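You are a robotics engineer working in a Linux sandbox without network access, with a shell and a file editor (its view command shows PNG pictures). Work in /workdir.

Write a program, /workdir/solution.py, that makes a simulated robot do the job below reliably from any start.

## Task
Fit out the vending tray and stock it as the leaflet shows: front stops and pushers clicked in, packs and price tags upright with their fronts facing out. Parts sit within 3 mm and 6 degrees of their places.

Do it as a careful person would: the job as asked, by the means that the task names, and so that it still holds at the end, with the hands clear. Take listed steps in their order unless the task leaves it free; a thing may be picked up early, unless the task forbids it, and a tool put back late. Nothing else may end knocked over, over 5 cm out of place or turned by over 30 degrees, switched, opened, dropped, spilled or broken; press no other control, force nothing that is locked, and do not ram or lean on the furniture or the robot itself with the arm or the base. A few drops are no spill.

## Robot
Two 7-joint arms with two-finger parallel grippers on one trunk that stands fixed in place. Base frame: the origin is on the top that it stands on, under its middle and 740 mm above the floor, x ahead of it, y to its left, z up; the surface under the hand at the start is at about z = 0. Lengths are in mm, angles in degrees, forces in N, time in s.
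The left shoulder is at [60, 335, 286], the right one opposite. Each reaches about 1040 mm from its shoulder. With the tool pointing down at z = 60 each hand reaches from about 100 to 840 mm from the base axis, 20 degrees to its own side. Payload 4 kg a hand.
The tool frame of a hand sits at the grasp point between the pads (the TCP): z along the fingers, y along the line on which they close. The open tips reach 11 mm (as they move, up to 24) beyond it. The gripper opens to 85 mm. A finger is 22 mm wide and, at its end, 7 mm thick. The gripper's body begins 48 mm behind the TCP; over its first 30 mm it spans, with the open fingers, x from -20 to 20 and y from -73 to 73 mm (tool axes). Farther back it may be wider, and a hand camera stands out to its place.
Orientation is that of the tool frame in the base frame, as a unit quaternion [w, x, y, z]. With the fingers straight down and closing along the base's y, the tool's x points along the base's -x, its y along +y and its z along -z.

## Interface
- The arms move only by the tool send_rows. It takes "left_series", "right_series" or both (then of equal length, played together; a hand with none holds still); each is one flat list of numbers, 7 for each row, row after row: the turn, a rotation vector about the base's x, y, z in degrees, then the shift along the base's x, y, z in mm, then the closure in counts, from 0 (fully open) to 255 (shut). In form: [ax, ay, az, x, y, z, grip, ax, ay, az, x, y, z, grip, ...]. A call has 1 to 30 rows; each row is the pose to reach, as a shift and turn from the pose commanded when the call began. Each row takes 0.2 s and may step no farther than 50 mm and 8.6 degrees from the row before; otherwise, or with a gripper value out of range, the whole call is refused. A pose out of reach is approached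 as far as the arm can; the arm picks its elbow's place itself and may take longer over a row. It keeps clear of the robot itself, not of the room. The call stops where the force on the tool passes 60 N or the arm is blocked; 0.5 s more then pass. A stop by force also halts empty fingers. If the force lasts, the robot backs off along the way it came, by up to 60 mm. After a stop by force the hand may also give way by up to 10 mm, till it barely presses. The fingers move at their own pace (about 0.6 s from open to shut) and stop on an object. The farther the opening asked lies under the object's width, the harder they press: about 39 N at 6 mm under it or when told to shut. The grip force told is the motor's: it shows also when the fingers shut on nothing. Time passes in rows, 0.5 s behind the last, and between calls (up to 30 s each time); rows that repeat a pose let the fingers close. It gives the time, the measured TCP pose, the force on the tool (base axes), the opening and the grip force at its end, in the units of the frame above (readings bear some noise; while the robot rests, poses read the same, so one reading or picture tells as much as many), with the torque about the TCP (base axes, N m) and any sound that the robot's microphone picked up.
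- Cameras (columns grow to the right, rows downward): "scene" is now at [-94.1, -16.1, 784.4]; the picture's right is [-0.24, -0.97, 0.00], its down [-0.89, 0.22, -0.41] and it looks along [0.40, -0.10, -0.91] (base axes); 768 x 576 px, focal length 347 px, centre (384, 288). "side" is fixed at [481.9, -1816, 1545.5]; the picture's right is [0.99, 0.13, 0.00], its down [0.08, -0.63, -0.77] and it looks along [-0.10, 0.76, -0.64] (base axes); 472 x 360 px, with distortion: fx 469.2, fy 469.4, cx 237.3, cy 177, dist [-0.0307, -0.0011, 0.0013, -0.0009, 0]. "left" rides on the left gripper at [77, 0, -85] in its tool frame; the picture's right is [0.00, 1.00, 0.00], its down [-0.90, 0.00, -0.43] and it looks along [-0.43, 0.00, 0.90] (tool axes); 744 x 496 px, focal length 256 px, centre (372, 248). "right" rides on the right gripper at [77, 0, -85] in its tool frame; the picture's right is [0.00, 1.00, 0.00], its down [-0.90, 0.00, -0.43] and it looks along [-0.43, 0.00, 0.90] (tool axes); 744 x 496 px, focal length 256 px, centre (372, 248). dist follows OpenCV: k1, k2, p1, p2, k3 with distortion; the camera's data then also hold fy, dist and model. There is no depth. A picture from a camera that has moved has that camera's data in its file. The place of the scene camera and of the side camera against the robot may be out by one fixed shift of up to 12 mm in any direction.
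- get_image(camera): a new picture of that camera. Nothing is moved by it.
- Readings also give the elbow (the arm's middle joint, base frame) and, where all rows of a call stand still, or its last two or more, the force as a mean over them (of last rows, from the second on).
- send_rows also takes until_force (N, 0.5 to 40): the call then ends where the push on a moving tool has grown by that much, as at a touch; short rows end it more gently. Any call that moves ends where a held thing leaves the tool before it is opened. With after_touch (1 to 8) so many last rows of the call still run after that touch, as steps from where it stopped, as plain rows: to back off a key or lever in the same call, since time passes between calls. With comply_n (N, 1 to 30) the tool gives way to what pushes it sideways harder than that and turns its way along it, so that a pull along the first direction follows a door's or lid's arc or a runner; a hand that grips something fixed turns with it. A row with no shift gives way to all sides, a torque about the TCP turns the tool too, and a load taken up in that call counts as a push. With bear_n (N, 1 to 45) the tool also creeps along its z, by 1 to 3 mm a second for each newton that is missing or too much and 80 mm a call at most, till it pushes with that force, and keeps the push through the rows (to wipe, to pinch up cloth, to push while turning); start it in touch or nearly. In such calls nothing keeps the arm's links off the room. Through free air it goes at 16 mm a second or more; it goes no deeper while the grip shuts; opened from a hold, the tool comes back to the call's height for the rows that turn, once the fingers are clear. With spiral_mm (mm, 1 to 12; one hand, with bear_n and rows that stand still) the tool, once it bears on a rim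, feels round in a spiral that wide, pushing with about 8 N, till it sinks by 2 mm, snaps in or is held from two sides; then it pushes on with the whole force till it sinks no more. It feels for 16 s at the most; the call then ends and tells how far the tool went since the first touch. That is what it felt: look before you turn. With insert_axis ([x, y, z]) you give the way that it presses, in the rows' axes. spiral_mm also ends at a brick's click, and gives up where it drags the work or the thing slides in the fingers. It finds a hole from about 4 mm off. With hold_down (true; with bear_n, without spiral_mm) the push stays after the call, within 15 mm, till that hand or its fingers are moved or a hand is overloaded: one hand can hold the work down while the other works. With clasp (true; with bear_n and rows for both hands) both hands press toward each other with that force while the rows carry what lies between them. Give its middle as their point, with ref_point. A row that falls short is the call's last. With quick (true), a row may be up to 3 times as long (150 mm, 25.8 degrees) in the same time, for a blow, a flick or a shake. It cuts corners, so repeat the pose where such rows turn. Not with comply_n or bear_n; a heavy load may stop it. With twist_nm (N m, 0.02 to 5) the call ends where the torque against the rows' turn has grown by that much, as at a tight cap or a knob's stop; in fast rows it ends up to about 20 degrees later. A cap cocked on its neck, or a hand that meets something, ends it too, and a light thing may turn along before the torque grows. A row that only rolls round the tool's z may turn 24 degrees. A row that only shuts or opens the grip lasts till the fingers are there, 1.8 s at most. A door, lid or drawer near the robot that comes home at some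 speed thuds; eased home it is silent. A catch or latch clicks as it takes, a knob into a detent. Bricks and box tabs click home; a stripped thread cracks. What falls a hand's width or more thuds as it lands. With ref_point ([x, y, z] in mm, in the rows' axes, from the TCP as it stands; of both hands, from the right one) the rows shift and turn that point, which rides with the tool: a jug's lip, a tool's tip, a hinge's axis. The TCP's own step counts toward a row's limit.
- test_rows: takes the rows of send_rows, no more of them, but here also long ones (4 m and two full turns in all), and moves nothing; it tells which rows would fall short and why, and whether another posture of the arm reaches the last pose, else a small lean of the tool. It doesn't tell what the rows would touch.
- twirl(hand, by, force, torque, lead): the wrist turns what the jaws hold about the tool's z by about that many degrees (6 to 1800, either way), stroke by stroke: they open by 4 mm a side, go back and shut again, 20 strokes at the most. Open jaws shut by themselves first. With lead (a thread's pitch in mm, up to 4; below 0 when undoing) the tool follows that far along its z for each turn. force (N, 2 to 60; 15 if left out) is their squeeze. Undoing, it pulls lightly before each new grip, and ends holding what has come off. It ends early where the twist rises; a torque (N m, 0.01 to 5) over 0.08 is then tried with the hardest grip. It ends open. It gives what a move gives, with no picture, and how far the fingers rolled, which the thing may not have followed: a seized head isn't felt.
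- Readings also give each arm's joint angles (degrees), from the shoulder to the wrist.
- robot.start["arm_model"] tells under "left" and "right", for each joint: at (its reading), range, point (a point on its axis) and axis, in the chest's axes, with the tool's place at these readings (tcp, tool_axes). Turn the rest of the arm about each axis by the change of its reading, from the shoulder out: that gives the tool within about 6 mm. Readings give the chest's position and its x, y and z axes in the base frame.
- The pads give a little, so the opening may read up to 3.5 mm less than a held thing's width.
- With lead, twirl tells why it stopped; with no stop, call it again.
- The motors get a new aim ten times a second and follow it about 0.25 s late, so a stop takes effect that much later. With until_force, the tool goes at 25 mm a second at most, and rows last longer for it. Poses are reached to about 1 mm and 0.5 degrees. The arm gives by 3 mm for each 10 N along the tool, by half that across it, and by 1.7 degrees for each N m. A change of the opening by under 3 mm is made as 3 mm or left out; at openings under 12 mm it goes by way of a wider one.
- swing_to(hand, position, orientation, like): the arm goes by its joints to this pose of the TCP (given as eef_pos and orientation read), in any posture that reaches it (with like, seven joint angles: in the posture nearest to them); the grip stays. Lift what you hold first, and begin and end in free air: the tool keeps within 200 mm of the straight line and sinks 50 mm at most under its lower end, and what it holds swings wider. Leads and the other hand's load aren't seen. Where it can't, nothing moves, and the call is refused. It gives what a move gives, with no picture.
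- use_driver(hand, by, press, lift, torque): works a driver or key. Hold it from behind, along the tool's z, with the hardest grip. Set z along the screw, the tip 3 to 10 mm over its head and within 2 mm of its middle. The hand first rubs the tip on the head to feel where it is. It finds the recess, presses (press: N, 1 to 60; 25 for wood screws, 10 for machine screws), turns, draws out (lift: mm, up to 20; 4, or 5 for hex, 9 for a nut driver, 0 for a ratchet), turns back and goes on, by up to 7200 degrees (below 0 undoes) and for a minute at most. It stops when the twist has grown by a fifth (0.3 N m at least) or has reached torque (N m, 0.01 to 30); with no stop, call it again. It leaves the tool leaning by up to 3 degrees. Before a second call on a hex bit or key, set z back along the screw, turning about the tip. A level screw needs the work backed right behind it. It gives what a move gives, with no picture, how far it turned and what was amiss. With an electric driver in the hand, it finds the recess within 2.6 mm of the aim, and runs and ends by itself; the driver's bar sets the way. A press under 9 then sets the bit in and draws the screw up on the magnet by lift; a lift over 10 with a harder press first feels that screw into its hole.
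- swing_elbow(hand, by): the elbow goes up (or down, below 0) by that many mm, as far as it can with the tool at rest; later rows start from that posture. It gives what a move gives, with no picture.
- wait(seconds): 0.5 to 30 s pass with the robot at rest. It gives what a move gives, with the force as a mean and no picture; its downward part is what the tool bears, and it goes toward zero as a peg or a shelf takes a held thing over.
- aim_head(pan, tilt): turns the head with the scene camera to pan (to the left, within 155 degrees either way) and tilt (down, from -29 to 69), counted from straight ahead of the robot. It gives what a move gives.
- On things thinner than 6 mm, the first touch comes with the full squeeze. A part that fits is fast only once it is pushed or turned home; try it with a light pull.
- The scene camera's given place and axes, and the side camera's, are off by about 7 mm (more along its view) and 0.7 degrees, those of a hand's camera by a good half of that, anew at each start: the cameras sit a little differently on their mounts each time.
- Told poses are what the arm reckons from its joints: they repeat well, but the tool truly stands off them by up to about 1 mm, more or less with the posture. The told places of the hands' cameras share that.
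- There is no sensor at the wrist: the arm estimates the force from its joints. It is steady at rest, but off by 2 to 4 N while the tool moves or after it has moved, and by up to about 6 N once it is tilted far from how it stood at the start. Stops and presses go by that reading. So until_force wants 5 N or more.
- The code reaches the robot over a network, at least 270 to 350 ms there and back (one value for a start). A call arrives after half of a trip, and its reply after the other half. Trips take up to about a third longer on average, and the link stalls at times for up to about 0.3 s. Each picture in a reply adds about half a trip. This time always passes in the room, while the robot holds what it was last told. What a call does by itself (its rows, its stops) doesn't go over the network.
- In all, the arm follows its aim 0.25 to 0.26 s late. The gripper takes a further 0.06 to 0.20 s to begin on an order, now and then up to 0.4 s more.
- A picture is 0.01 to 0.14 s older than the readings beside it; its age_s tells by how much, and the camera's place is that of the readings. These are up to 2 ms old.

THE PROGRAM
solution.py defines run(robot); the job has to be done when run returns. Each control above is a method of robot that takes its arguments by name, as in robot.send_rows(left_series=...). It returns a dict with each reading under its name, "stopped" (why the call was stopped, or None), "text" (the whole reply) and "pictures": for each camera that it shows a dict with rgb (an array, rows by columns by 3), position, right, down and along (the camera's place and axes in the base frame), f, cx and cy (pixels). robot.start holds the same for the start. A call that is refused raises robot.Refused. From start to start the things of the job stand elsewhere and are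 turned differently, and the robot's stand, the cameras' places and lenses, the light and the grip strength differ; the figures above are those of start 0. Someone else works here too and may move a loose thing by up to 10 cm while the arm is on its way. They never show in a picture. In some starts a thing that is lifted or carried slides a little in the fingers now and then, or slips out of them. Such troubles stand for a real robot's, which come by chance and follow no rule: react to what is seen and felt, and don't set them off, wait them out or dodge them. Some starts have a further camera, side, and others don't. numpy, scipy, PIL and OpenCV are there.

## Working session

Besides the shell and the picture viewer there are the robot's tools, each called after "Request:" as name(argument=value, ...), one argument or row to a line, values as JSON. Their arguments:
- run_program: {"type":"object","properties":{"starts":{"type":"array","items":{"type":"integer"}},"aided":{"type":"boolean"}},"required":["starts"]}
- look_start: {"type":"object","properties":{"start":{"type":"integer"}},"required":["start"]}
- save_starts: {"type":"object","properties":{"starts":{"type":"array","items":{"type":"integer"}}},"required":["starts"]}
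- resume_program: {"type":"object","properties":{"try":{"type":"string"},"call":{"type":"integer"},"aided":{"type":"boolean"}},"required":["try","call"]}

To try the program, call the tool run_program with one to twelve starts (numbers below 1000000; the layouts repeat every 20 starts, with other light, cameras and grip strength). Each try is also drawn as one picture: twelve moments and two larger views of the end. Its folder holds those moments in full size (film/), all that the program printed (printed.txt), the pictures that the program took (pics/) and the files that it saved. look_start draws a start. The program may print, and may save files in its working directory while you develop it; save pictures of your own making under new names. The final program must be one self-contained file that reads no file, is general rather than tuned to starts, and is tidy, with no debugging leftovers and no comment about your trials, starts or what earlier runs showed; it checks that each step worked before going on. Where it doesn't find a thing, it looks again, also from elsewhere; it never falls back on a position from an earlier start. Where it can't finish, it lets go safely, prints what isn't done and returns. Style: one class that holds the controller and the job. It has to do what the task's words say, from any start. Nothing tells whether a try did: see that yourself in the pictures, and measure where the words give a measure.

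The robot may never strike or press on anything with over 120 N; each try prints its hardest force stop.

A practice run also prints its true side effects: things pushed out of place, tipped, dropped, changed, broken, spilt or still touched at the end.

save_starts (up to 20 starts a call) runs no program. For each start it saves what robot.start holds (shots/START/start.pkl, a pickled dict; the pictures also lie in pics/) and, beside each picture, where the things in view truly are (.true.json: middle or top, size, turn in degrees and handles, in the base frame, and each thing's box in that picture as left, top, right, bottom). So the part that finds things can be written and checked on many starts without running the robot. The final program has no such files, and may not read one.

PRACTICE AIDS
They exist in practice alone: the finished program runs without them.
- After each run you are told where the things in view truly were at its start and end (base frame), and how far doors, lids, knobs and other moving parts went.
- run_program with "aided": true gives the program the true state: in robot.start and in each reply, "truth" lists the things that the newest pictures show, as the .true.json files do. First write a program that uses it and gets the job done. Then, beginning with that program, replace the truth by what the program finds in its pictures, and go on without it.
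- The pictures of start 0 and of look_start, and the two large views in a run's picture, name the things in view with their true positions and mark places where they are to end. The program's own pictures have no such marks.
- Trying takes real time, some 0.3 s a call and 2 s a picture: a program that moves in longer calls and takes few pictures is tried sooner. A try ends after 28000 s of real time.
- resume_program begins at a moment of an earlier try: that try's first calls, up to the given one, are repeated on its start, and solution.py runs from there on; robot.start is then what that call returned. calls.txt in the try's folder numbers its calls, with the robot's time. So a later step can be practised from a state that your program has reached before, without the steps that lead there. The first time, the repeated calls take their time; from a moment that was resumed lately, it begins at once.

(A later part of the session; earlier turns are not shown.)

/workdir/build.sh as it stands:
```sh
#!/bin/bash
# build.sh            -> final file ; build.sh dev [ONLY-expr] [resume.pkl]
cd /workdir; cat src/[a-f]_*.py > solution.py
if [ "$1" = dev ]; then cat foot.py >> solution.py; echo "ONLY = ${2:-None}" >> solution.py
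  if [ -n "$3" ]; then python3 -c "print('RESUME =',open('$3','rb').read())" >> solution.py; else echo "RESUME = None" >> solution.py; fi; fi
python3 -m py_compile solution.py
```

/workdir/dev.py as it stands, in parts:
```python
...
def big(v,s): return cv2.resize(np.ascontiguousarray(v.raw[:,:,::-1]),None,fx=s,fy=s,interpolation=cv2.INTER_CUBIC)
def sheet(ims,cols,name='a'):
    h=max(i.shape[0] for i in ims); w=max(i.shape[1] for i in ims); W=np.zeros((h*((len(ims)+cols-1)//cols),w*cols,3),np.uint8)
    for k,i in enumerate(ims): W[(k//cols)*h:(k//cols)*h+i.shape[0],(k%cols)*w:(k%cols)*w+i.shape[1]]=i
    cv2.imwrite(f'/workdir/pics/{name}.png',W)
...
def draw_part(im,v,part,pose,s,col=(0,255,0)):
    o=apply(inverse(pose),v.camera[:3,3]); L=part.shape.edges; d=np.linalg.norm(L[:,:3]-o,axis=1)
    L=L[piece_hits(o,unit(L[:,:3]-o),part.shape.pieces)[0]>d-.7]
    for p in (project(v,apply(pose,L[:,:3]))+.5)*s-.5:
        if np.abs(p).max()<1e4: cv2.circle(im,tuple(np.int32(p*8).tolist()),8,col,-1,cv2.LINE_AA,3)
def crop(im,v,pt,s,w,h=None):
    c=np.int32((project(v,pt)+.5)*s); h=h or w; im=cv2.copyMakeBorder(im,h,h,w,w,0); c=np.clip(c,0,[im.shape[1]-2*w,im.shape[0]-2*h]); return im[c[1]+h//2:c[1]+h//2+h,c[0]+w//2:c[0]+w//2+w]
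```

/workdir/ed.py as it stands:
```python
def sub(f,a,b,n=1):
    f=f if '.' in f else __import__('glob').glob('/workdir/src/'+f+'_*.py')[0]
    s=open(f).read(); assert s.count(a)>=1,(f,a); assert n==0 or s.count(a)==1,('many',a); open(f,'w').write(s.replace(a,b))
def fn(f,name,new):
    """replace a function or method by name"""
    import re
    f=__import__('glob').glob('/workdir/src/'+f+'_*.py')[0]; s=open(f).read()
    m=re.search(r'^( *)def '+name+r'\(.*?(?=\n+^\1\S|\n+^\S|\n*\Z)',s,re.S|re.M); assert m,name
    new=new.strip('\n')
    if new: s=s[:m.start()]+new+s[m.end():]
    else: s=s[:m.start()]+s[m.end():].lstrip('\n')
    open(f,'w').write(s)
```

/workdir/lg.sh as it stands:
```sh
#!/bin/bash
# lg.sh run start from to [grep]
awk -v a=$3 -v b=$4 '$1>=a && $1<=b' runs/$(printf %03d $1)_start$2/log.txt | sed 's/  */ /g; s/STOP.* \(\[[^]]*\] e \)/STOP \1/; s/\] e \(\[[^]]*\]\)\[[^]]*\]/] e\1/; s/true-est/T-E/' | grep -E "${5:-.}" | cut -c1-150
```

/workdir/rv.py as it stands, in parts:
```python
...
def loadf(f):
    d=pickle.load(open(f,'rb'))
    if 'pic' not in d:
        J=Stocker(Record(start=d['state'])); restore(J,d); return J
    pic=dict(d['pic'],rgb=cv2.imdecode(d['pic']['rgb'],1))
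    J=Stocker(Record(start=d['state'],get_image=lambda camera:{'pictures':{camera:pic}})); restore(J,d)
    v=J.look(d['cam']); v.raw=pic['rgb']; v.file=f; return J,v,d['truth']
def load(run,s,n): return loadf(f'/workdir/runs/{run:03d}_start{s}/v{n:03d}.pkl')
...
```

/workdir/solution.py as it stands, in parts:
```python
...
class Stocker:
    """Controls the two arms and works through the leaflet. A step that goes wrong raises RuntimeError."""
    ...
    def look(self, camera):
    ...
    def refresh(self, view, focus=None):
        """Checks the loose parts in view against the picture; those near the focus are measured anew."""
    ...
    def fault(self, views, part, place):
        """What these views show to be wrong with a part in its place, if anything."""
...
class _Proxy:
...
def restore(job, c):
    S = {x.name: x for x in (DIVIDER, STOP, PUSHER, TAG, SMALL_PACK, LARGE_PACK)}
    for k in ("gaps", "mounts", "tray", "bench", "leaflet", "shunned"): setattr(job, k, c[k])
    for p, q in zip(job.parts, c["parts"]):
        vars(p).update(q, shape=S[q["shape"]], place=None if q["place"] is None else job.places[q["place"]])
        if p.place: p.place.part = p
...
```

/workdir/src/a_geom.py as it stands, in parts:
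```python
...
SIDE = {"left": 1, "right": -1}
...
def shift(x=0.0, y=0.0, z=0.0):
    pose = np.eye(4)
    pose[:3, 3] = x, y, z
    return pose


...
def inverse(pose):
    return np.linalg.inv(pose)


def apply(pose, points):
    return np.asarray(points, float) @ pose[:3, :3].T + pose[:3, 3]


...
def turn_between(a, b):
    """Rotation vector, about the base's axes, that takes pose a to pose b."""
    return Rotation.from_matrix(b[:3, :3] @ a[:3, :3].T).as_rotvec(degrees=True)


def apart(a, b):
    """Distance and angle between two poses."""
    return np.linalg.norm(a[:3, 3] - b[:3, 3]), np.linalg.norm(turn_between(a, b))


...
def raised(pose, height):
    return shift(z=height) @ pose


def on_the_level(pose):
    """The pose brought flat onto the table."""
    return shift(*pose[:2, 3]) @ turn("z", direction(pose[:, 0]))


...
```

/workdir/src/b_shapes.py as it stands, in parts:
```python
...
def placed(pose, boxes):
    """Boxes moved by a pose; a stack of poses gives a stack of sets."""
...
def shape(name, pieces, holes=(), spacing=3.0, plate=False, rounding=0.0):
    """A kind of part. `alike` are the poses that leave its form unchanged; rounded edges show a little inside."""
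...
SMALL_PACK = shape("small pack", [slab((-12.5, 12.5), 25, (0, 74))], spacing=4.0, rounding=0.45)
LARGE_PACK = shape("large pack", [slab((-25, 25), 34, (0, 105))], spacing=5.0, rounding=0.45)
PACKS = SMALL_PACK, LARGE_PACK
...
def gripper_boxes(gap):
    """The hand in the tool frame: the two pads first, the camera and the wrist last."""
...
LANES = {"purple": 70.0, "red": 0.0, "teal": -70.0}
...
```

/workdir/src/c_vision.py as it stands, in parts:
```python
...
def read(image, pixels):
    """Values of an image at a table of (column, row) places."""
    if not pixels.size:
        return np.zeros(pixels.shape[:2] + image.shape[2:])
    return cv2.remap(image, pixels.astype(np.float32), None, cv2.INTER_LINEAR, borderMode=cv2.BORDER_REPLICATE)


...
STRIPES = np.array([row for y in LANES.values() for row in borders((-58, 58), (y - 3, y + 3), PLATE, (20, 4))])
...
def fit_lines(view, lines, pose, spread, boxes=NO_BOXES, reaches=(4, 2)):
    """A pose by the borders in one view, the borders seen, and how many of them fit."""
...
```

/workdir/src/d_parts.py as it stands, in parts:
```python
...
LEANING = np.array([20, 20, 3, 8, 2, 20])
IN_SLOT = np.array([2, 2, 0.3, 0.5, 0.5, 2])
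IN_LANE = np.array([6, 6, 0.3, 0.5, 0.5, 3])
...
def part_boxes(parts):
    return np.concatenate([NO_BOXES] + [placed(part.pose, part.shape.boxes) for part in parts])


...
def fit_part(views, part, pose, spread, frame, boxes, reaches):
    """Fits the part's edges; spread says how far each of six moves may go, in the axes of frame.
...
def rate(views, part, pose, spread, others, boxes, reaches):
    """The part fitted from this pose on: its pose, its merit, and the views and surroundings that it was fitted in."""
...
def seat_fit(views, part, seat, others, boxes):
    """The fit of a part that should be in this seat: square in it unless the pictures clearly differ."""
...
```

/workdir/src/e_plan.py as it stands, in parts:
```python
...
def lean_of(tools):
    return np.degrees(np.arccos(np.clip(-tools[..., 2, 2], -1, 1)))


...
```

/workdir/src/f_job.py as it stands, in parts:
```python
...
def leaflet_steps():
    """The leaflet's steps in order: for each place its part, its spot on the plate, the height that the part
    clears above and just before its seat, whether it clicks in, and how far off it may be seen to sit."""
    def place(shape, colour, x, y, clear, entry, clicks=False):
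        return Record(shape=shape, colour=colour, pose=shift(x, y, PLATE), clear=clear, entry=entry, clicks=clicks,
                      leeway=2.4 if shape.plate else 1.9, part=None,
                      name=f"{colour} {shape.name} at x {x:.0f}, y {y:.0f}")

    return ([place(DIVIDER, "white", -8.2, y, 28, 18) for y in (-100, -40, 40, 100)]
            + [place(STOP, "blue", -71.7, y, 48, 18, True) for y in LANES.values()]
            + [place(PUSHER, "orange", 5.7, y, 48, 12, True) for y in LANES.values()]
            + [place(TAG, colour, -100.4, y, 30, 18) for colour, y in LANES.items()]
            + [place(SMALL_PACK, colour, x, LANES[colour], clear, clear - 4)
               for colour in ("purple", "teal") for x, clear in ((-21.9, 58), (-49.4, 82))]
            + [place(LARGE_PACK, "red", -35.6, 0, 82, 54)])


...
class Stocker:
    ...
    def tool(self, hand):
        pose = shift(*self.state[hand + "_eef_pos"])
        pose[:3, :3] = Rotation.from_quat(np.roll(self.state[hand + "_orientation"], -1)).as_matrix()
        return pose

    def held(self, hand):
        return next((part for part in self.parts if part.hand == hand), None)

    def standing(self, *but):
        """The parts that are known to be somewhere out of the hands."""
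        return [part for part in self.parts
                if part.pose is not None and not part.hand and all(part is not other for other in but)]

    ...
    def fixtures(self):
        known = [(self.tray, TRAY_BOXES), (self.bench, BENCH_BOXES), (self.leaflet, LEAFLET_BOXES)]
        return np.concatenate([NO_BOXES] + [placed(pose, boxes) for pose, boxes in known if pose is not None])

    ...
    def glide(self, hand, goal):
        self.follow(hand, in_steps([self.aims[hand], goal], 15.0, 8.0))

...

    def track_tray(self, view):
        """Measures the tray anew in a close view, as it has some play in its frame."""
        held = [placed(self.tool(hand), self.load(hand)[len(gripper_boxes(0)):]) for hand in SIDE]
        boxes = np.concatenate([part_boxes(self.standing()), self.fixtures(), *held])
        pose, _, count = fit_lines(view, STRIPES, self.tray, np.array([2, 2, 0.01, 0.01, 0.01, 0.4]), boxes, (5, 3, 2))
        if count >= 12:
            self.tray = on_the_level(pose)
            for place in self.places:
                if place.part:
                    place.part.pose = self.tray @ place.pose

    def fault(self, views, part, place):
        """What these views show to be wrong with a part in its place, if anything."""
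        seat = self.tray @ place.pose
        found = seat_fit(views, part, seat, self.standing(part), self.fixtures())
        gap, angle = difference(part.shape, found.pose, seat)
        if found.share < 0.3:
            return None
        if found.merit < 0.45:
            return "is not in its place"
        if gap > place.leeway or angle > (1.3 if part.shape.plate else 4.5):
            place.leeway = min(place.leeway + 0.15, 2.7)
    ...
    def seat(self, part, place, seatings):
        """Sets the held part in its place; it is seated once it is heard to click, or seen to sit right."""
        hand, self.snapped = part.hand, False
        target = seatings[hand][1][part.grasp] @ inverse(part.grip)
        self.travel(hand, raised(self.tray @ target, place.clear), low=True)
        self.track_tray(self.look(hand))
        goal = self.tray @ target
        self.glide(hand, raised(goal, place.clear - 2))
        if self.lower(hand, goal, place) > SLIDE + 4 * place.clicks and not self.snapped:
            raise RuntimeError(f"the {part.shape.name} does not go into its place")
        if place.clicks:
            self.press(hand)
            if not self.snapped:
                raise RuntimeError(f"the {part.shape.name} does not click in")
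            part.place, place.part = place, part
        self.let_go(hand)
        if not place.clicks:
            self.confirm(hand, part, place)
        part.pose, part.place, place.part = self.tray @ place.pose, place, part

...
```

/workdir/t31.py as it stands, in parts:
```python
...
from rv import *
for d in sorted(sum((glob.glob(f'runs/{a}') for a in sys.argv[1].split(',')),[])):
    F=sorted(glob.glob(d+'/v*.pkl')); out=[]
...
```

```bash
cd /workdir && export OMP_NUM_THREADS=1; cat > t33.py <<'E'
# held packs: fit in the hand
from rv import *
ims=[]
for d in sorted(sum((glob.glob(f'runs/{a}') for a in sys.argv[1].split(',')),[])):
    out=[]; F=sorted(glob.glob(d+'/v*.pkl'))
    for f,g in zip(F,F[1:]):
        q=pickle.load(open(f,'rb'))
        if not any(p['hand']==q['cam'] and 'pack' in p['shape'] for p in q['parts']): continue
        J,v,T=loadf(f); p=J.held(v.hand); pose=J.tool(v.hand)@p.grip
        ft=rate([v],p,pose,np.array([4,.5,4,.5,5,.5]),J.standing(),J.fixtures(),(6,4,2.5,1.5)); e=inverse(pose)@ft.pose
        J2,v2,_=loadf(g); p2=J2.parts[[x is p for x in J.parts].index(True)]; after='-'
        if apart(p2.pose,pose)[0]<90 and not p2.hand and apart(v2.camera,v.camera)[0]<70:
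            J2.track_tray(v2); seat=min((J2.tray@pl.pose for pl in J2.places if pl.shape is p.shape),key=lambda s:apart(s,p2.pose)[0])
            after=f'{(inverse(seat)@seat_fit([v2],p2,seat,J2.standing(p2),J2.fixtures()).pose)[0,3]:.1f}'
        out.append(f"{f[-7:-4]}{p.colour[0]}/{lean_of(inverse(p.grip)):.0f} m{ft.merit:.2f} x{e[0,3]:.1f} z{e[2,3]:.1f} r{turn_between(np.eye(4),e)[1]:.1f}>{after}")
        if f[-12:-4] in sys.argv[2:]:
            im=big(v,2); draw_part(im,v,p,pose,2); [draw_part(im,v,o,o.pose,2,(0,0,255)) for o in J.standing() if o.shape in PACKS]; ims.append(crop(im,v,apply(pose,p.shape.middle),2,500,500))
    print(d[14:],' | '.join(out).replace('m0.','m'))
if ims: sheet(ims,2)
E
python3 t33.py '020*' 110/v066 113/v077
```

```text
100 087p/15 m75 x0.0 z-5.9 r0.0>-1.7 | 091p/30 m84 x-0.3 z-0.7 r-0.1>-0.6 | 095t/0 m69 x-0.5 z-0.4 r-0.2>-0.2 | 099t/0 m76 x-0.3 z0.8 r-0.1>-0.2 | 102r/0 m75 x-0.4 z-0.6 r-0.2>0.1
101 070p/0 m82 x-0.2 z0.2 r-0.2>0.0 | 074p/0 m82 x-0.3 z0.7 r-0.2>-0.8 | 078t/0 m64 x-0.3 z-0.3 r-0.2>-0.4 | 082t/0 m70 x-0.0 z-0.1 r-0.1>-0.2 | 085r/0 m78 x-0.4 z-0.1 r-0.2>-0.8
104 064p/0 m83 x-0.1 z0.2 r-0.1>-0.0 | 068p/0 m79 x-0.1 z0.0 r-0.1>-0.5 | 072t/0 m76 x-0.1 z-0.4 r-0.1>-0.6 | 076t/0 m69 x-0.2 z-0.1 r-0.1>-0.2 | 079r/0 m77 x-0.3 z-0.3 r-0.1>-0.3
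105 062p/0 m82 x-0.1 z0.2 r-0.0>1.0 | 066p/15 m79 x0.1 z-0.7 r0.1>0.0 | 070t/0 m72 x0.0 z-0.7 r0.0>-0.4 | 074t/0 m75 x-0.7 z-0.7 r-0.3>-1.2 | 077r/0 m77 x-0.3 z-0.8 r-0.2>0.5
109 062p/0 m83 x-0.1 z0.4 r-0.1>-0.5 | 066p/15 m83 x0.1 z0.0 r0.0>0.6 | 070t/0 m65 x0.3 z0.1 r0.1>0.1 | 074t/0 m68 x-0.2 z-1.2 r-0.1>-0.8 | 077r/0 m78 x-0.4 z-1.4 r-0.2>0.4
110 062p/0 m84 x-0.1 z0.8 r-0.1>-0.2 | 066p/15 m78 x-0.2 z-0.3 r-0.1>- | 077p/0 m81 x0.3 z-0.0 r0.1>0.7 | 081p/0 m82 x-0.3 z-0.2 r-0.1>-0.5 | 085t/0 m73 x0.3 z0.0 r0.2>1.1 | 091t/0 m73 x-0.1 z-0.5 r-0.1>0.2 | 094r/0 m77 x-0.0 z-0.6 r-0.0>0.1
111 062p/0 m80 x-0.1 z-0.5 r-0.0>0.5 | 068p/0 m81 x-0.4 z1.0 r-0.2>0.7 | 072t/0 m65 x-0.1 z-0.7 r-0.1>0.2 | 076t/15 m72 x-0.5 z-0.0 r-0.2>0.8 | 079r/0 m77 x-0.1 z-1.0 r-0.1>0.9
113 065p/0 m78 x-0.4 z0.0 r-0.2>-0.5 | 069p/15 m80 x-0.6 z-0.0 r-0.3>0.6 | 073t/0 m67 x-0.1 z-1.5 r-0.1>-0.9 | 077t/15 m72 x-0.4 z-1.6 r-0.2>- | 082t/0 m65 x-0.1 z0.4 r-0.1>0.7 | 085r/0 m74 x-0.6 z-0.5 r-0.3>0.1
114 136p/0 m76 x-0.0 z0.6 r-0.0>0.3 | 140p/15 m80 x-0.0 z0.6 r-0.0>1.4 | 144t/0 m59 x-0.4 z-0.0 r-0.2>-1.6 | 148t/15 m76 x-0.7 z-0.8 r-0.3>-0.0 | 151r/0 m74 x0.1 z-4.6 r0.1>0.9
115 062p/0 m78 x-0.1 z0.0 r-0.1>0.3 | 068p/0 m71 x-0.2 z1.0 r-0.1>0.1 | 072t/0 m71 x-0.1 z0.0 r-0.1>0.3 | 076t/0 m68 x-0.5 z-0.6 r-0.3>-0.5 | 079r/0 m75 x-0.2 z-0.6 r-0.1>0.6
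116 066p/0 m79 x0.2 z-0.1 r0.1>-0.5 | 070p/0 m85 x-0.3 z-0.5 r-0.2>0.6 | 074t/0 m71 x0.4 z-0.4 r0.2>0.9 | 078t/0 m72 x-0.1 z-1.0 r-0.1>0.2 | 081r/0 m80 x-0.5 z-0.6 r-0.2>-0.4
118 062p/0 m80 x-0.5 z0.3 r-0.3>-0.5 | 066p/15 m79 x-0.6 z0.3 r-0.2>1.0 | 070t/0 m65 x-0.1 z-0.3 r-0.1>-0.1 | 074t/0 m68 x0.2 z-0.4 r0.0>0.7 | 077r/0 m78 x-0.2 z-0.3 r-0.2>0.2
```

View /workdir/pics/a.png

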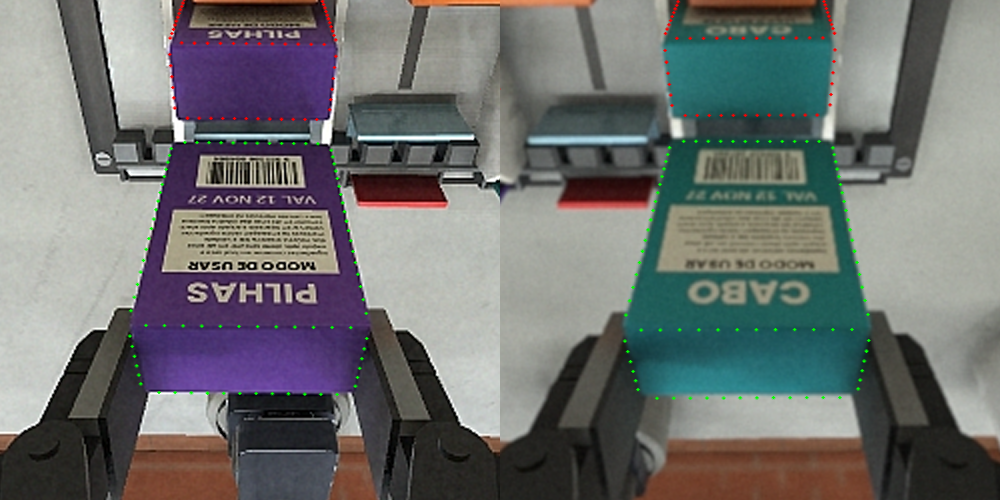

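```bash
cd /workdir && export OMP_NUM_THREADS=1; cat > t34.py <<'E'
# tray x as tracked in each view of the pack stage, with the number of stripe-end points that count
from rv import *
for d in sorted(sum((glob.glob(f'runs/{a}') for a in sys.argv[1].split(',')),[])):
    out=[]; F=sorted(glob.glob(d+'/v*.pkl'))
    for f in F:
        q=pickle.load(open(f,'rb'))
        if not any(p['hand']==q['cam'] and 'pack' in p['shape'] for p in q['parts']): continue
        J,v,T=loadf(f); p=J.held(v.hand)
        held=[placed(J.tool(h),J.load(h)[len(gripper_boxes(0)):]) for h in SIDE]; B=np.concatenate([part_boxes(J.standing()),J.fixtures(),*held])
        pose,e,n=fit_lines(v,STRIPES,J.tray,np.array([2,2,.01,.01,.01,.4]),B,(5,3,2)); ends=np.abs(np.abs(e[0][:,0])-58)<.01
        out.append(f"{f[-7:-4]}{v.hand[0]} {pose[0,3]%50-35:+.1f} {(pose[1,3]+25)%50-25:+.1f} {ends.sum()}/{n}")
    print(d[14:],' | '.join(out))
E
python3 t34.py '020*'
```

```text
100 087l +0.3 -0.5 8/47 | 091r +1.8 -1.5 4/12 | 095r +1.6 -1.7 16/66 | 099r +1.7 -1.3 0/26 | 102r +1.5 -1.4 12/60
101 070l +0.6 +0.1 0/43 | 074l +0.6 +0.1 0/26 | 078l +0.4 +0.2 16/67 | 082l +0.1 +0.2 0/26 | 085r +0.1 +0.5 0/6
104 064l -0.7 +1.5 0/42 | 068l -0.7 +1.7 0/26 | 072l -0.7 +1.4 0/41 | 076r -0.7 +0.0 0/26 | 079r -0.7 +0.0 12/60
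105 062l +0.2 -1.0 0/44 | 066l +0.2 -0.8 0/28 | 070l +0.2 -0.8 0/39 | 074r +0.6 -0.5 16/65 | 077r +0.5 -0.5 12/60
109 062l -0.6 +0.3 0/38 | 066l +0.4 -0.0 7/53 | 070l +0.1 +0.3 0/38 | 074r +0.1 +1.0 0/25 | 077r -0.7 +0.9 12/59
110 062l -2.3 +1.0 0/40 | 066l -0.8 +1.4 7/54 | 077l -1.3 +1.2 0/41 | 081l -1.3 +1.5 0/26 | 085l -1.3 +1.2 0/40 | 091l -1.3 +1.5 0/26 | 094r +0.1 +0.7 12/60
111 062l +0.3 -0.9 19/68 | 068r +0.4 -1.0 0/25 | 072r +1.2 -0.2 16/63 | 076r +1.5 -0.9 4/51 | 079r +0.7 -0.4 12/60
113 065l +0.6 +0.3 16/63 | 069r +1.3 +1.8 7/54 | 073r +1.5 +1.9 0/39 | 077r +0.9 +1.7 3/48 | 082r +0.8 +1.9 0/25 | 085r +0.7 +1.4 12/59
114 136l +0.8 -1.2 0/40 | 140l +0.4 -1.0 16/62 | 144l +0.8 -0.7 16/63 | 148r +0.6 -1.0 3/50 | 151r +0.6 -0.8 0/6
115 062l +1.1 -1.9 0/37 | 068r +1.1 -1.3 0/25 | 072r +1.1 -1.1 0/34 | 076l +1.1 -1.8 0/25 | 079r +0.9 -1.5 11/55
116 066l +0.2 -0.4 0/39 | 070l +0.2 -0.3 0/26 | 074l +0.2 -0.2 0/39 | 078l +0.2 -0.3 0/26 | 081r +0.2 -0.2 0/6
118 062l +0.8 -0.6 0/41 | 066l +0.9 -1.0 5/52 | 070l +0.3 -0.8 0/38 | 074r +0.3 -0.1 0/26 | 077r +0.4 -0.3 12/62
```

```bash
cd /workdir && export OMP_NUM_THREADS=1; cat > t35.py <<'E'
# replay of tray tracking with two priors; x only
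from rv import *
import re
for s in map(int,sys.argv[2:]):
    L=open(f'runs/{int(sys.argv[1]):03d}_start{s}/log.txt').read().split('\n'); ns=[int(a.split()[2]) for a,b in zip(L,L[1:]) if ' look ' in a and ' tray ' in b]
    T2=None; out=[]
    for n in ns:
        J,v,T=load(int(sys.argv[1]),s,n); T2=J.tray if T2 is None else T2
        held=[placed(J.tool(h),J.load(h)[len(gripper_boxes(0)):]) for h in SIDE]; B=np.concatenate([part_boxes(J.standing()),J.fixtures(),*held])
        pose,e,c=fit_lines(v,STRIPES,J.tray,np.array([2,2,.01,.01,.01,.4]),B,(5,3,2)); x=e[0][:,0]
        p2,_,c2=fit_lines(v,STRIPES,T2,np.array([.5,2,.01,.01,.01,.3]),B,(5,3,2)); T2=on_the_level(p2) if c2>=12 else T2
        out.append(f"{n}{v.hand[0]}({(x<-57.9).sum()},{(x>57.9).sum()}){pose[0,3]%50-35:+.1f}/{T2[0,3]%50-35:+.1f}")
    print(s,*out)
E
python3 t35.py 20 110 100
```

```text
110 16l(12,0)-1.1/-1.1 17l(12,0)-0.3/-0.3 20l(12,0)-0.3/-0.3 21l(12,0)+0.3/+0.3 24l(9,0)+0.2/+0.2 25l(12,0)-0.6/-0.6 28l(0,8)-0.1/-0.1 29l(2,12)-1.0/-1.0 32r(4,2)+1.0/+0.9 35l(8,0)-0.9/-0.8 38l(4,4)-2.1/-2.0 41l(10,9)-0.9/-0.9 44l(8,8)-1.4/-1.3 47r(9,9)+0.2/+0.2 50r(0,0)+0.2/+0.1 51r(8,4)+1.0/+1.0 54r(0,0)+1.0/+1.0 55r(8,8)+0.5/+0.5 58l(0,0)+0.4/+0.5 59l(8,8)-2.3/-2.2 62l(0,0)-2.3/-2.2 63l(0,0)-2.3/-2.2 66l(7,0)-0.8/-0.8 68l(0,0)-0.8/-0.8 70l(8,12)-1.2/-1.2 77l(0,0)-1.3/-1.2 78l(0,0)-1.3/-1.2 81l(0,0)-1.3/-1.2 82l(0,0)-1.3/-1.2 85l(0,0)-1.3/-1.2 86l(0,0)-1.3/-1.2 91l(0,0)-1.3/-1.2 92l(0,0)-1.3/-1.2 94r(0,12)+0.1/-0.0 95r(0,12)-0.6/-0.6 97r(0,0)-0.6/-0.6
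100 16l(12,0)+0.4/+0.4 17l(12,0)-0.1/-0.1 20l(12,0)+0.3/+0.2 21l(12,0)-0.1/-0.1 24r(2,10)+0.9/+0.9 25r(4,12)+1.5/+1.5 32l(0,8)-0.4/-0.4 33l(10,12)+0.1/+0.1 36r(4,4)+1.6/+1.5 44l(8,8)+0.4/+0.5 47l(4,4)+0.6/+0.6 50l(8,8)+0.2/+0.2 53l(8,8)+0.3/+0.3 56r(11,11)+2.0/+2.0 59r(0,0)+2.0/+2.0 60r(8,7)+2.1/+2.1 63l(0,0)+2.1/+2.1 64l(8,8)+0.8/+0.9 83r(0,0)+0.8/+0.9 84r(8,4)+1.8/+1.7 87l(0,8)+0.3/+0.4 88l(4,12)+0.2/+0.2 91r(4,0)+1.8/+1.7 92r(4,0)+1.9/+1.8 95r(4,12)+1.6/+1.6 96r(4,12)+1.7/+1.7 99r(0,0)+1.7/+1.7 100r(0,0)+1.7/+1.7 102r(0,12)+1.5/+1.5 103r(0,12)+1.7/+1.6 105r(0,0)+1.7/+1.6
```

```bash
cd /workdir && export OMP_NUM_THREADS=1; python3 rv.py 20 110 62r 81r 97r 59r
```

```text
(no output)
```

View /workdir/pics/a.png

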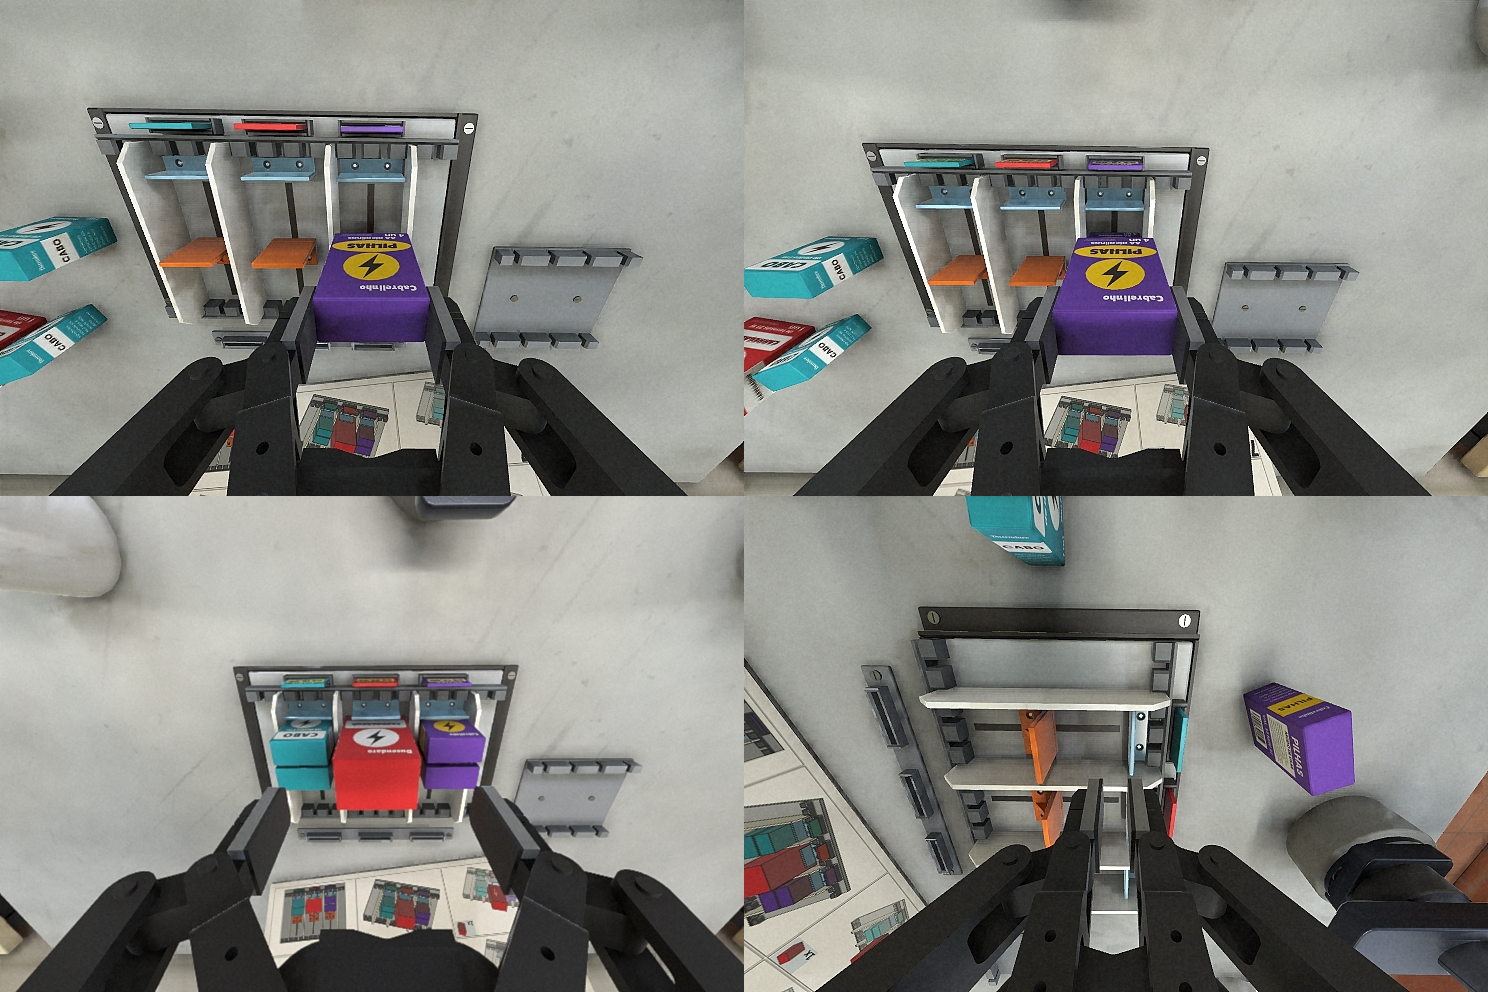

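```bash
cd /workdir && export OMP_NUM_THREADS=1; cat > t36.py <<'E'
from rv import *
TRUE={100:.6,101:.3,104:-.5,105:.6,109:.1,110:-.6,111:.6,113:.2,114:.5,115:.7,116:-.3,118:.3}
R={}
for s in TRUE:
    L=open(f'runs/020_start{s}/log.txt').read().split('\n'); ns=[int(a.split()[2]) for a,b in zip(L,L[1:]) if ' look ' in a and ' tray ' in b]
    for n in ns+[ns[-1]-1]:
        J,v,T=load(20,s,n)
        if not J.places[12].part: continue
        held=[placed(J.tool(h),J.load(h)[len(gripper_boxes(0)):]) for h in SIDE]; B=np.concatenate([part_boxes(J.standing()),J.fixtures(),*held])
        pose,e,c=fit_lines(v,STRIPES,J.tray,np.array([2,2,.01,.01,.01,.4]),B,(5,3,2)); ends=(np.abs(e[0][:,0])>57.9).sum()
        kind='insp' if n>=ns[-1]-1 else 'ends' if ends>=7 else 'none'
        R.setdefault((kind,'stripes-true'),[]).append((pose[0,3]%50-35-TRUE[s],c))
        for pl in J.places[4:13]:
            p=pl.part; seat=pose@pl.pose; things=np.concatenate([part_boxes(J.standing(p)),J.fixtures(),*held])
            ft,_,met=fit_part([v],p,seat,IN_SLOT,seat,things,(4,2.5,1.5))
            if met>.45:
                d=(inverse(seat)@ft)[:2,3]; R.setdefault((kind,pl.shape.name),[]).append((*d,pose[0,3]%50-35-TRUE[s]+d[0]))
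for k in sorted(R): print(k,len(R[k]),np.mean(R[k],0),np.std(R[k],0))
E
python3 t36.py
```

```text
('ends', 'front stop') 54 [-0.5   0.12 -0.35] [0.25 0.28 0.51]
('ends', 'price tag') 85 [0.72 0.07 0.85] [0.4  0.57 0.66]
('ends', 'pusher') 132 [-0.47 -0.02 -0.34] [0.23 0.37 0.48]
('ends', 'stripes-true') 44 [ 0.12 63.3 ] [0.51 9.93]
('insp', 'front stop') 31 [-0.19 -0.02 -0.19] [0.49 0.31 0.52]
('insp', 'price tag') 60 [ 0.68 -0.05  0.7 ] [0.62 0.42 0.69]
('insp', 'pusher') 35 [-0.6  -0.11 -0.51] [0.18 0.28 0.44]
('insp', 'stripes-true') 24 [ 0.02 29.67] [ 0.48 21.8 ]
('none', 'front stop') 233 [-0.29  0.04 -0.24] [0.58 0.31 0.43]
('none', 'price tag') 242 [ 0.14 -0.11  0.21] [0.58 0.49 0.63]
('none', 'pusher') 137 [-0.2   0.07 -0.1 ] [0.64 0.39 0.42]
('none', 'stripes-true') 83 [ 0.08 39.54] [ 0.58 17.66]
```

```bash
cd /workdir && export OMP_NUM_THREADS=1; python3 - <<'E'
from ed import *
fn('f','track_tray','''
    def track_tray(self, view):
        """Measures the tray anew in a close view, as it has some play in its frame: by its stripes and,
        where their ends are hidden, lengthwise by the parts that are clicked in."""
        def screens(*but):
            held = [placed(self.tool(hand), self.load(hand)[len(gripper_boxes(0)):]) for hand in SIDE]
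            return np.concatenate([part_boxes(self.standing(*but)), self.fixtures(), *held])

        pose, edges, count = fit_lines(view, STRIPES, self.tray, IN_FRAME, screens(), (5, 3, 2))
        pose = on_the_level(pose) if count >= 12 else self.tray
        if count < 12 or np.sum(np.abs(edges[0][:, 0]) == STRIPES[:, 0].max()) < 6:
            seats = [(place.part, pose @ place.pose) for place in self.places if place.part and place.clicks]
            fits = [(seat, *fit_part([view], part, seat, IN_SLOT, seat, screens(part), (4, 2.5, 1.5)))
                    for part, seat in seats]
            pose = pose @ shift(np.median([0.0] + [(inverse(seat) @ fit)[0, 3]
                                                   for seat, fit, _, met in fits if met > 0.45]))
        self.tray = pose
        for place in self.places:
            if place.part:
                place.part.pose = self.tray @ place.pose
''')
sub('d','IN_SLOT = np','IN_FRAME = np.array([2, 2, 0.01, 0.01, 0.01, 0.4])\nIN_SLOT = np')
sub('f','place(SMALL_PACK, colour, x, LANES[colour], clear, clear - 4)','place(SMALL_PACK, colour, x, LANES[colour], clear, 36)')
sub('f','place(LARGE_PACK, "red", -35.6, 0, 82, 54)','place(LARGE_PACK, "red", -35.6, 0, 82, 36)')
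sub('f','''        """Sets the held part in its place; it is seated once it is heard to click, or seen to sit right."""''','''        """Sets the held part in its place; it is seated once it is heard to click, or seen to sit right.

        A pack comes down at a slant, to pass in front of what stands tall behind it."""''')
sub('f','self.glide(hand, raised(goal, place.clear - 2))','self.glide(hand, self.tray @ shift(-5 * (part.shape in PACKS), 0, place.clear - 2) @ target)')
E
python3 - <<'E'
from rv import *
for s,n in ((110,62),(110,81),(110,97),(100,99),(100,105),(113,73),(114,151),(110,20)):
    J,v,T=load(20,s,n); a=J.tray; J.track_tray(v); print(s,n,a[:2,3],J.tray[:2,3])
E
./lg.sh 20 101 272 301 ' l |STIR|LOW' | cut -c1-100
```

```text
110 62 [282.69 -48.64] [284.96 -49.03]
110 81 [283.74 -48.76] [284.61 -48.5 ]
110 97 [284.37 -49.51] [284.83 -49.5 ]
100 99 [ 286.74 -101.45] [ 285.77 -101.33]
100 105 [ 286.66 -101.54] [ 285.8  -101.54]
113 73 [336.46 -48.23] [335.44 -48.1 ]
114 151 [235.61 -51.27] [235.09 -51.27]
110 20 [284.7  -48.64] [284.66 -48.55]
 274.8 l 1 [394.2 320.1 100.4] e[-0.7 0.6 -1.2] F [1.9 2.2 1. ] g 18.0 0.0
 278.2 l 13 9 [394.8 319.4 50.5] e[-0.1 -0.1 -0.1] F [1.3 2.9 1.4] g 18.0 0.1
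 279.7 l 2 [394.9 319.4 50.8] e[ 0. -0.1 0.2] F [1.3 2.5 1.2] g 4.0 34.0
 281.3 l 4 [394.7 319.5 96.2] e[-0.2 0.1 0.4] F [ 0.4 2.5 -0.6] g 4.0 33.2
 283.7 l 6 [326.8 99.9 85.3] e[-0.1 -0.2 -1. ] F [0.9 2.7 1. ] g 4.0 33.9
 285.3 l 1 [326.7 100.2 83.9] e[ 0. 0.6 -0.4] F [0.7 2.9 1.9] g 4.0 33.9
 286.5 l 2 8 [326.7 100.2 76.4] e[0. 0.6 0.1] F [-0.7 1.6 0.5] g 4.0 33.5
 289.1 l 16 7 STOP [327.4 100.2 69. ] e[ 0.7 0.6 15.7] F [-0.4 4.4 0.6] g 4.0 33.7
 291.1 l 6 [326.9 99.7 68.5] e[ 0.5 -1.4 3. ] F [3.9 3. 7.6] g 4.0 33.7
 293.1 l 6 [328.2 99.4 67.8] e[-1.1 -1.5 2.3] F [-1.5 1.8 4.3] g 4.0 33.7
 295.1 l 6 [325.5 99. 68.3] e[ 0.5 -0.3 2.8] F [1.3 3.3 6.8] g 4.0 33.5
 297.1 l 6 [328.1 99.2 67.2] e[-2.2 -0.5 1.7] F [-2.4 1.8 6.8] g 4.0 33.6
 298.1 l 1 [328.3 99. 68.2] e[ 0.2 -0.2 1. ] F [2.5 1.5 2.3] g 4.0 33.8
 298.1 STIR True [ 0.7 0.6 10.7] -> [ 1.6 -0.6 9.9] 9s
 300.0 l 10 7 STOP [327.6 98.9 66.3] e[-0.5 -0.3 13. ] F [1.9 2.4 1.7] g 4.0 33.6
 300.0 LOW [ 0.9 -0.7 8. ]
```

```bash
cd /workdir && ./build.sh dev && rm -rf src_ctx11 && cp -r src src_ctx11 && awk 'length>120 {print FILENAME": "FNR}' src/*.py; export OMP_NUM_THREADS=1; cd /tmp && python3 - <<'E'
# smoke test of the dev build's logging wrappers on a logged view
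import pickle,cv2
exec(open('/workdir/solution.py').read())
for n in (49,73,82):
    d=pickle.load(open(f'/workdir/runs/020_start111/v{n:03d}.pkl','rb')); pic=dict(d['pic'],rgb=cv2.imdecode(d['pic']['rgb'],1))
    J=Stocker(_Proxy(Record(start=d['state'],Refused=KeyError,get_image=lambda camera:{'pictures':{camera:pic}}))); restore(J,d)
    v=J.look(d['cam']); J.refresh(v); J.track_tray(v); print([J.fault([v],pl.part,pl) for pl in J.places if pl.part and not pl.clicks])
print(open('log.txt').read()[-900:])
E
```

```text
[None, None, None, None]
[None, None, None, None, None, None, None, None, None]
[None, None, 'is not in its place', None, None, None, None, None, None, None, None, None]
029.3   tray [ 0.3 -0.   0. ][0. 0. 0.] 
1029.3   FIT white divider m0.60 sh0.24 [0] [-6.3  0.5  6.8] 4.4 
1029.3   FIT white divider m0.46 sh0.44 [0] [ 0.6 -0.9  0. ] 0.4 
1029.3   FIT white divider m0.44 sh0.39 [0] [ 0.3 -0.7  0. ] 0.2 
1029.3   FIT white divider m0.71 sh0.46 [0] [ 0.2 -0.6  0. ] 0.2 
1029.3   FIT purple price tag m0.82 sh0.82 [-2 -1 -2] [0.8 0.1 0. ] 0.2 
1029.3   FIT red price tag m0.81 sh0.80 [-2 -1 -2] [ 0.8 -0.4  0. ] 0.1 
1029.3   FIT teal price tag m0.86 sh0.82 [-2 -1 -2] [ 0.6 -0.3  0. ] 0.2 
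1029.3   FIT purple small pack m0.88 sh0.49 [0 0 0] [ 0.6 -1.5  0. ] 0.1 
1029.3   FIT purple small pack m0.84 sh0.89 [-8 -7 -6] [ 1.3 -1.1  0. ] 0.1 
1029.3   FIT teal small pack m0.87 sh0.50 [0 0 0] [-0.   0.1 -0. ] 0.9 
1029.3   FIT teal small pack m0.71 sh0.89 [-11  -9  -6] [ 0.7 -0.4 -0. ] 0.4 
1029.3   FIT red large pack m0.70 sh0.97 [-15 -20 -16] [1.4 0.2 0. ] 0.3 
```

```bash
cd /workdir && for d in runs/018_start* runs/020_start*; do awk '/- inspect/{f=1} /== fill/{f=0} f&&/FIT white/' $d/log.txt | sed 's/  */ /g' | awk -v d=${d#runs/} '{print $5,$6,$8,$9,$10,$11,$12,$13,d}'; done | sort | awk '$2>="sh0.30"' | head -14
```

```text
m0.43 sh0.64 [0.2 0.2 0. ] 3.0  018_start80
m0.44 sh0.64 [1.4 0.6 0. ] 2.7  018_start80
m0.53 sh0.72 [ 0.9 -0.5 0. ] 0.1 020_start115
m0.54 sh0.76 [0.7 0.4 0. ] 3.0  018_start80
m0.55 sh0.70 [0.6 0.5 0. ] 0.0  020_start110
m0.55 sh0.72 [-0.2 0. 0. ] 0.1  020_start109
m0.57 sh0.72 [ 0.7 -0.4 0. ] 0.1 018_start88
m0.57 sh0.72 [ 1. -0.4 0. ] 0.1 020_start118
m0.59 sh0.72 [0.6 0.2 0. ] 0.0  018_start95
m0.61 sh0.72 [ 0.1 -0.1 0. ] 0.2 018_start86
m0.62 sh0.70 [ 0.5 -0.4 0. ] 0.2 018_start84
m0.62 sh0.70 [-0. -0.1 -0. ] 0.0  018_start82
m0.62 sh0.72 [0.9 0.3 0. ] 0.1  020_start113
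m0.63 sh0.72 [ 0.7 -0.3 0. ] 0.2 020_start111
```

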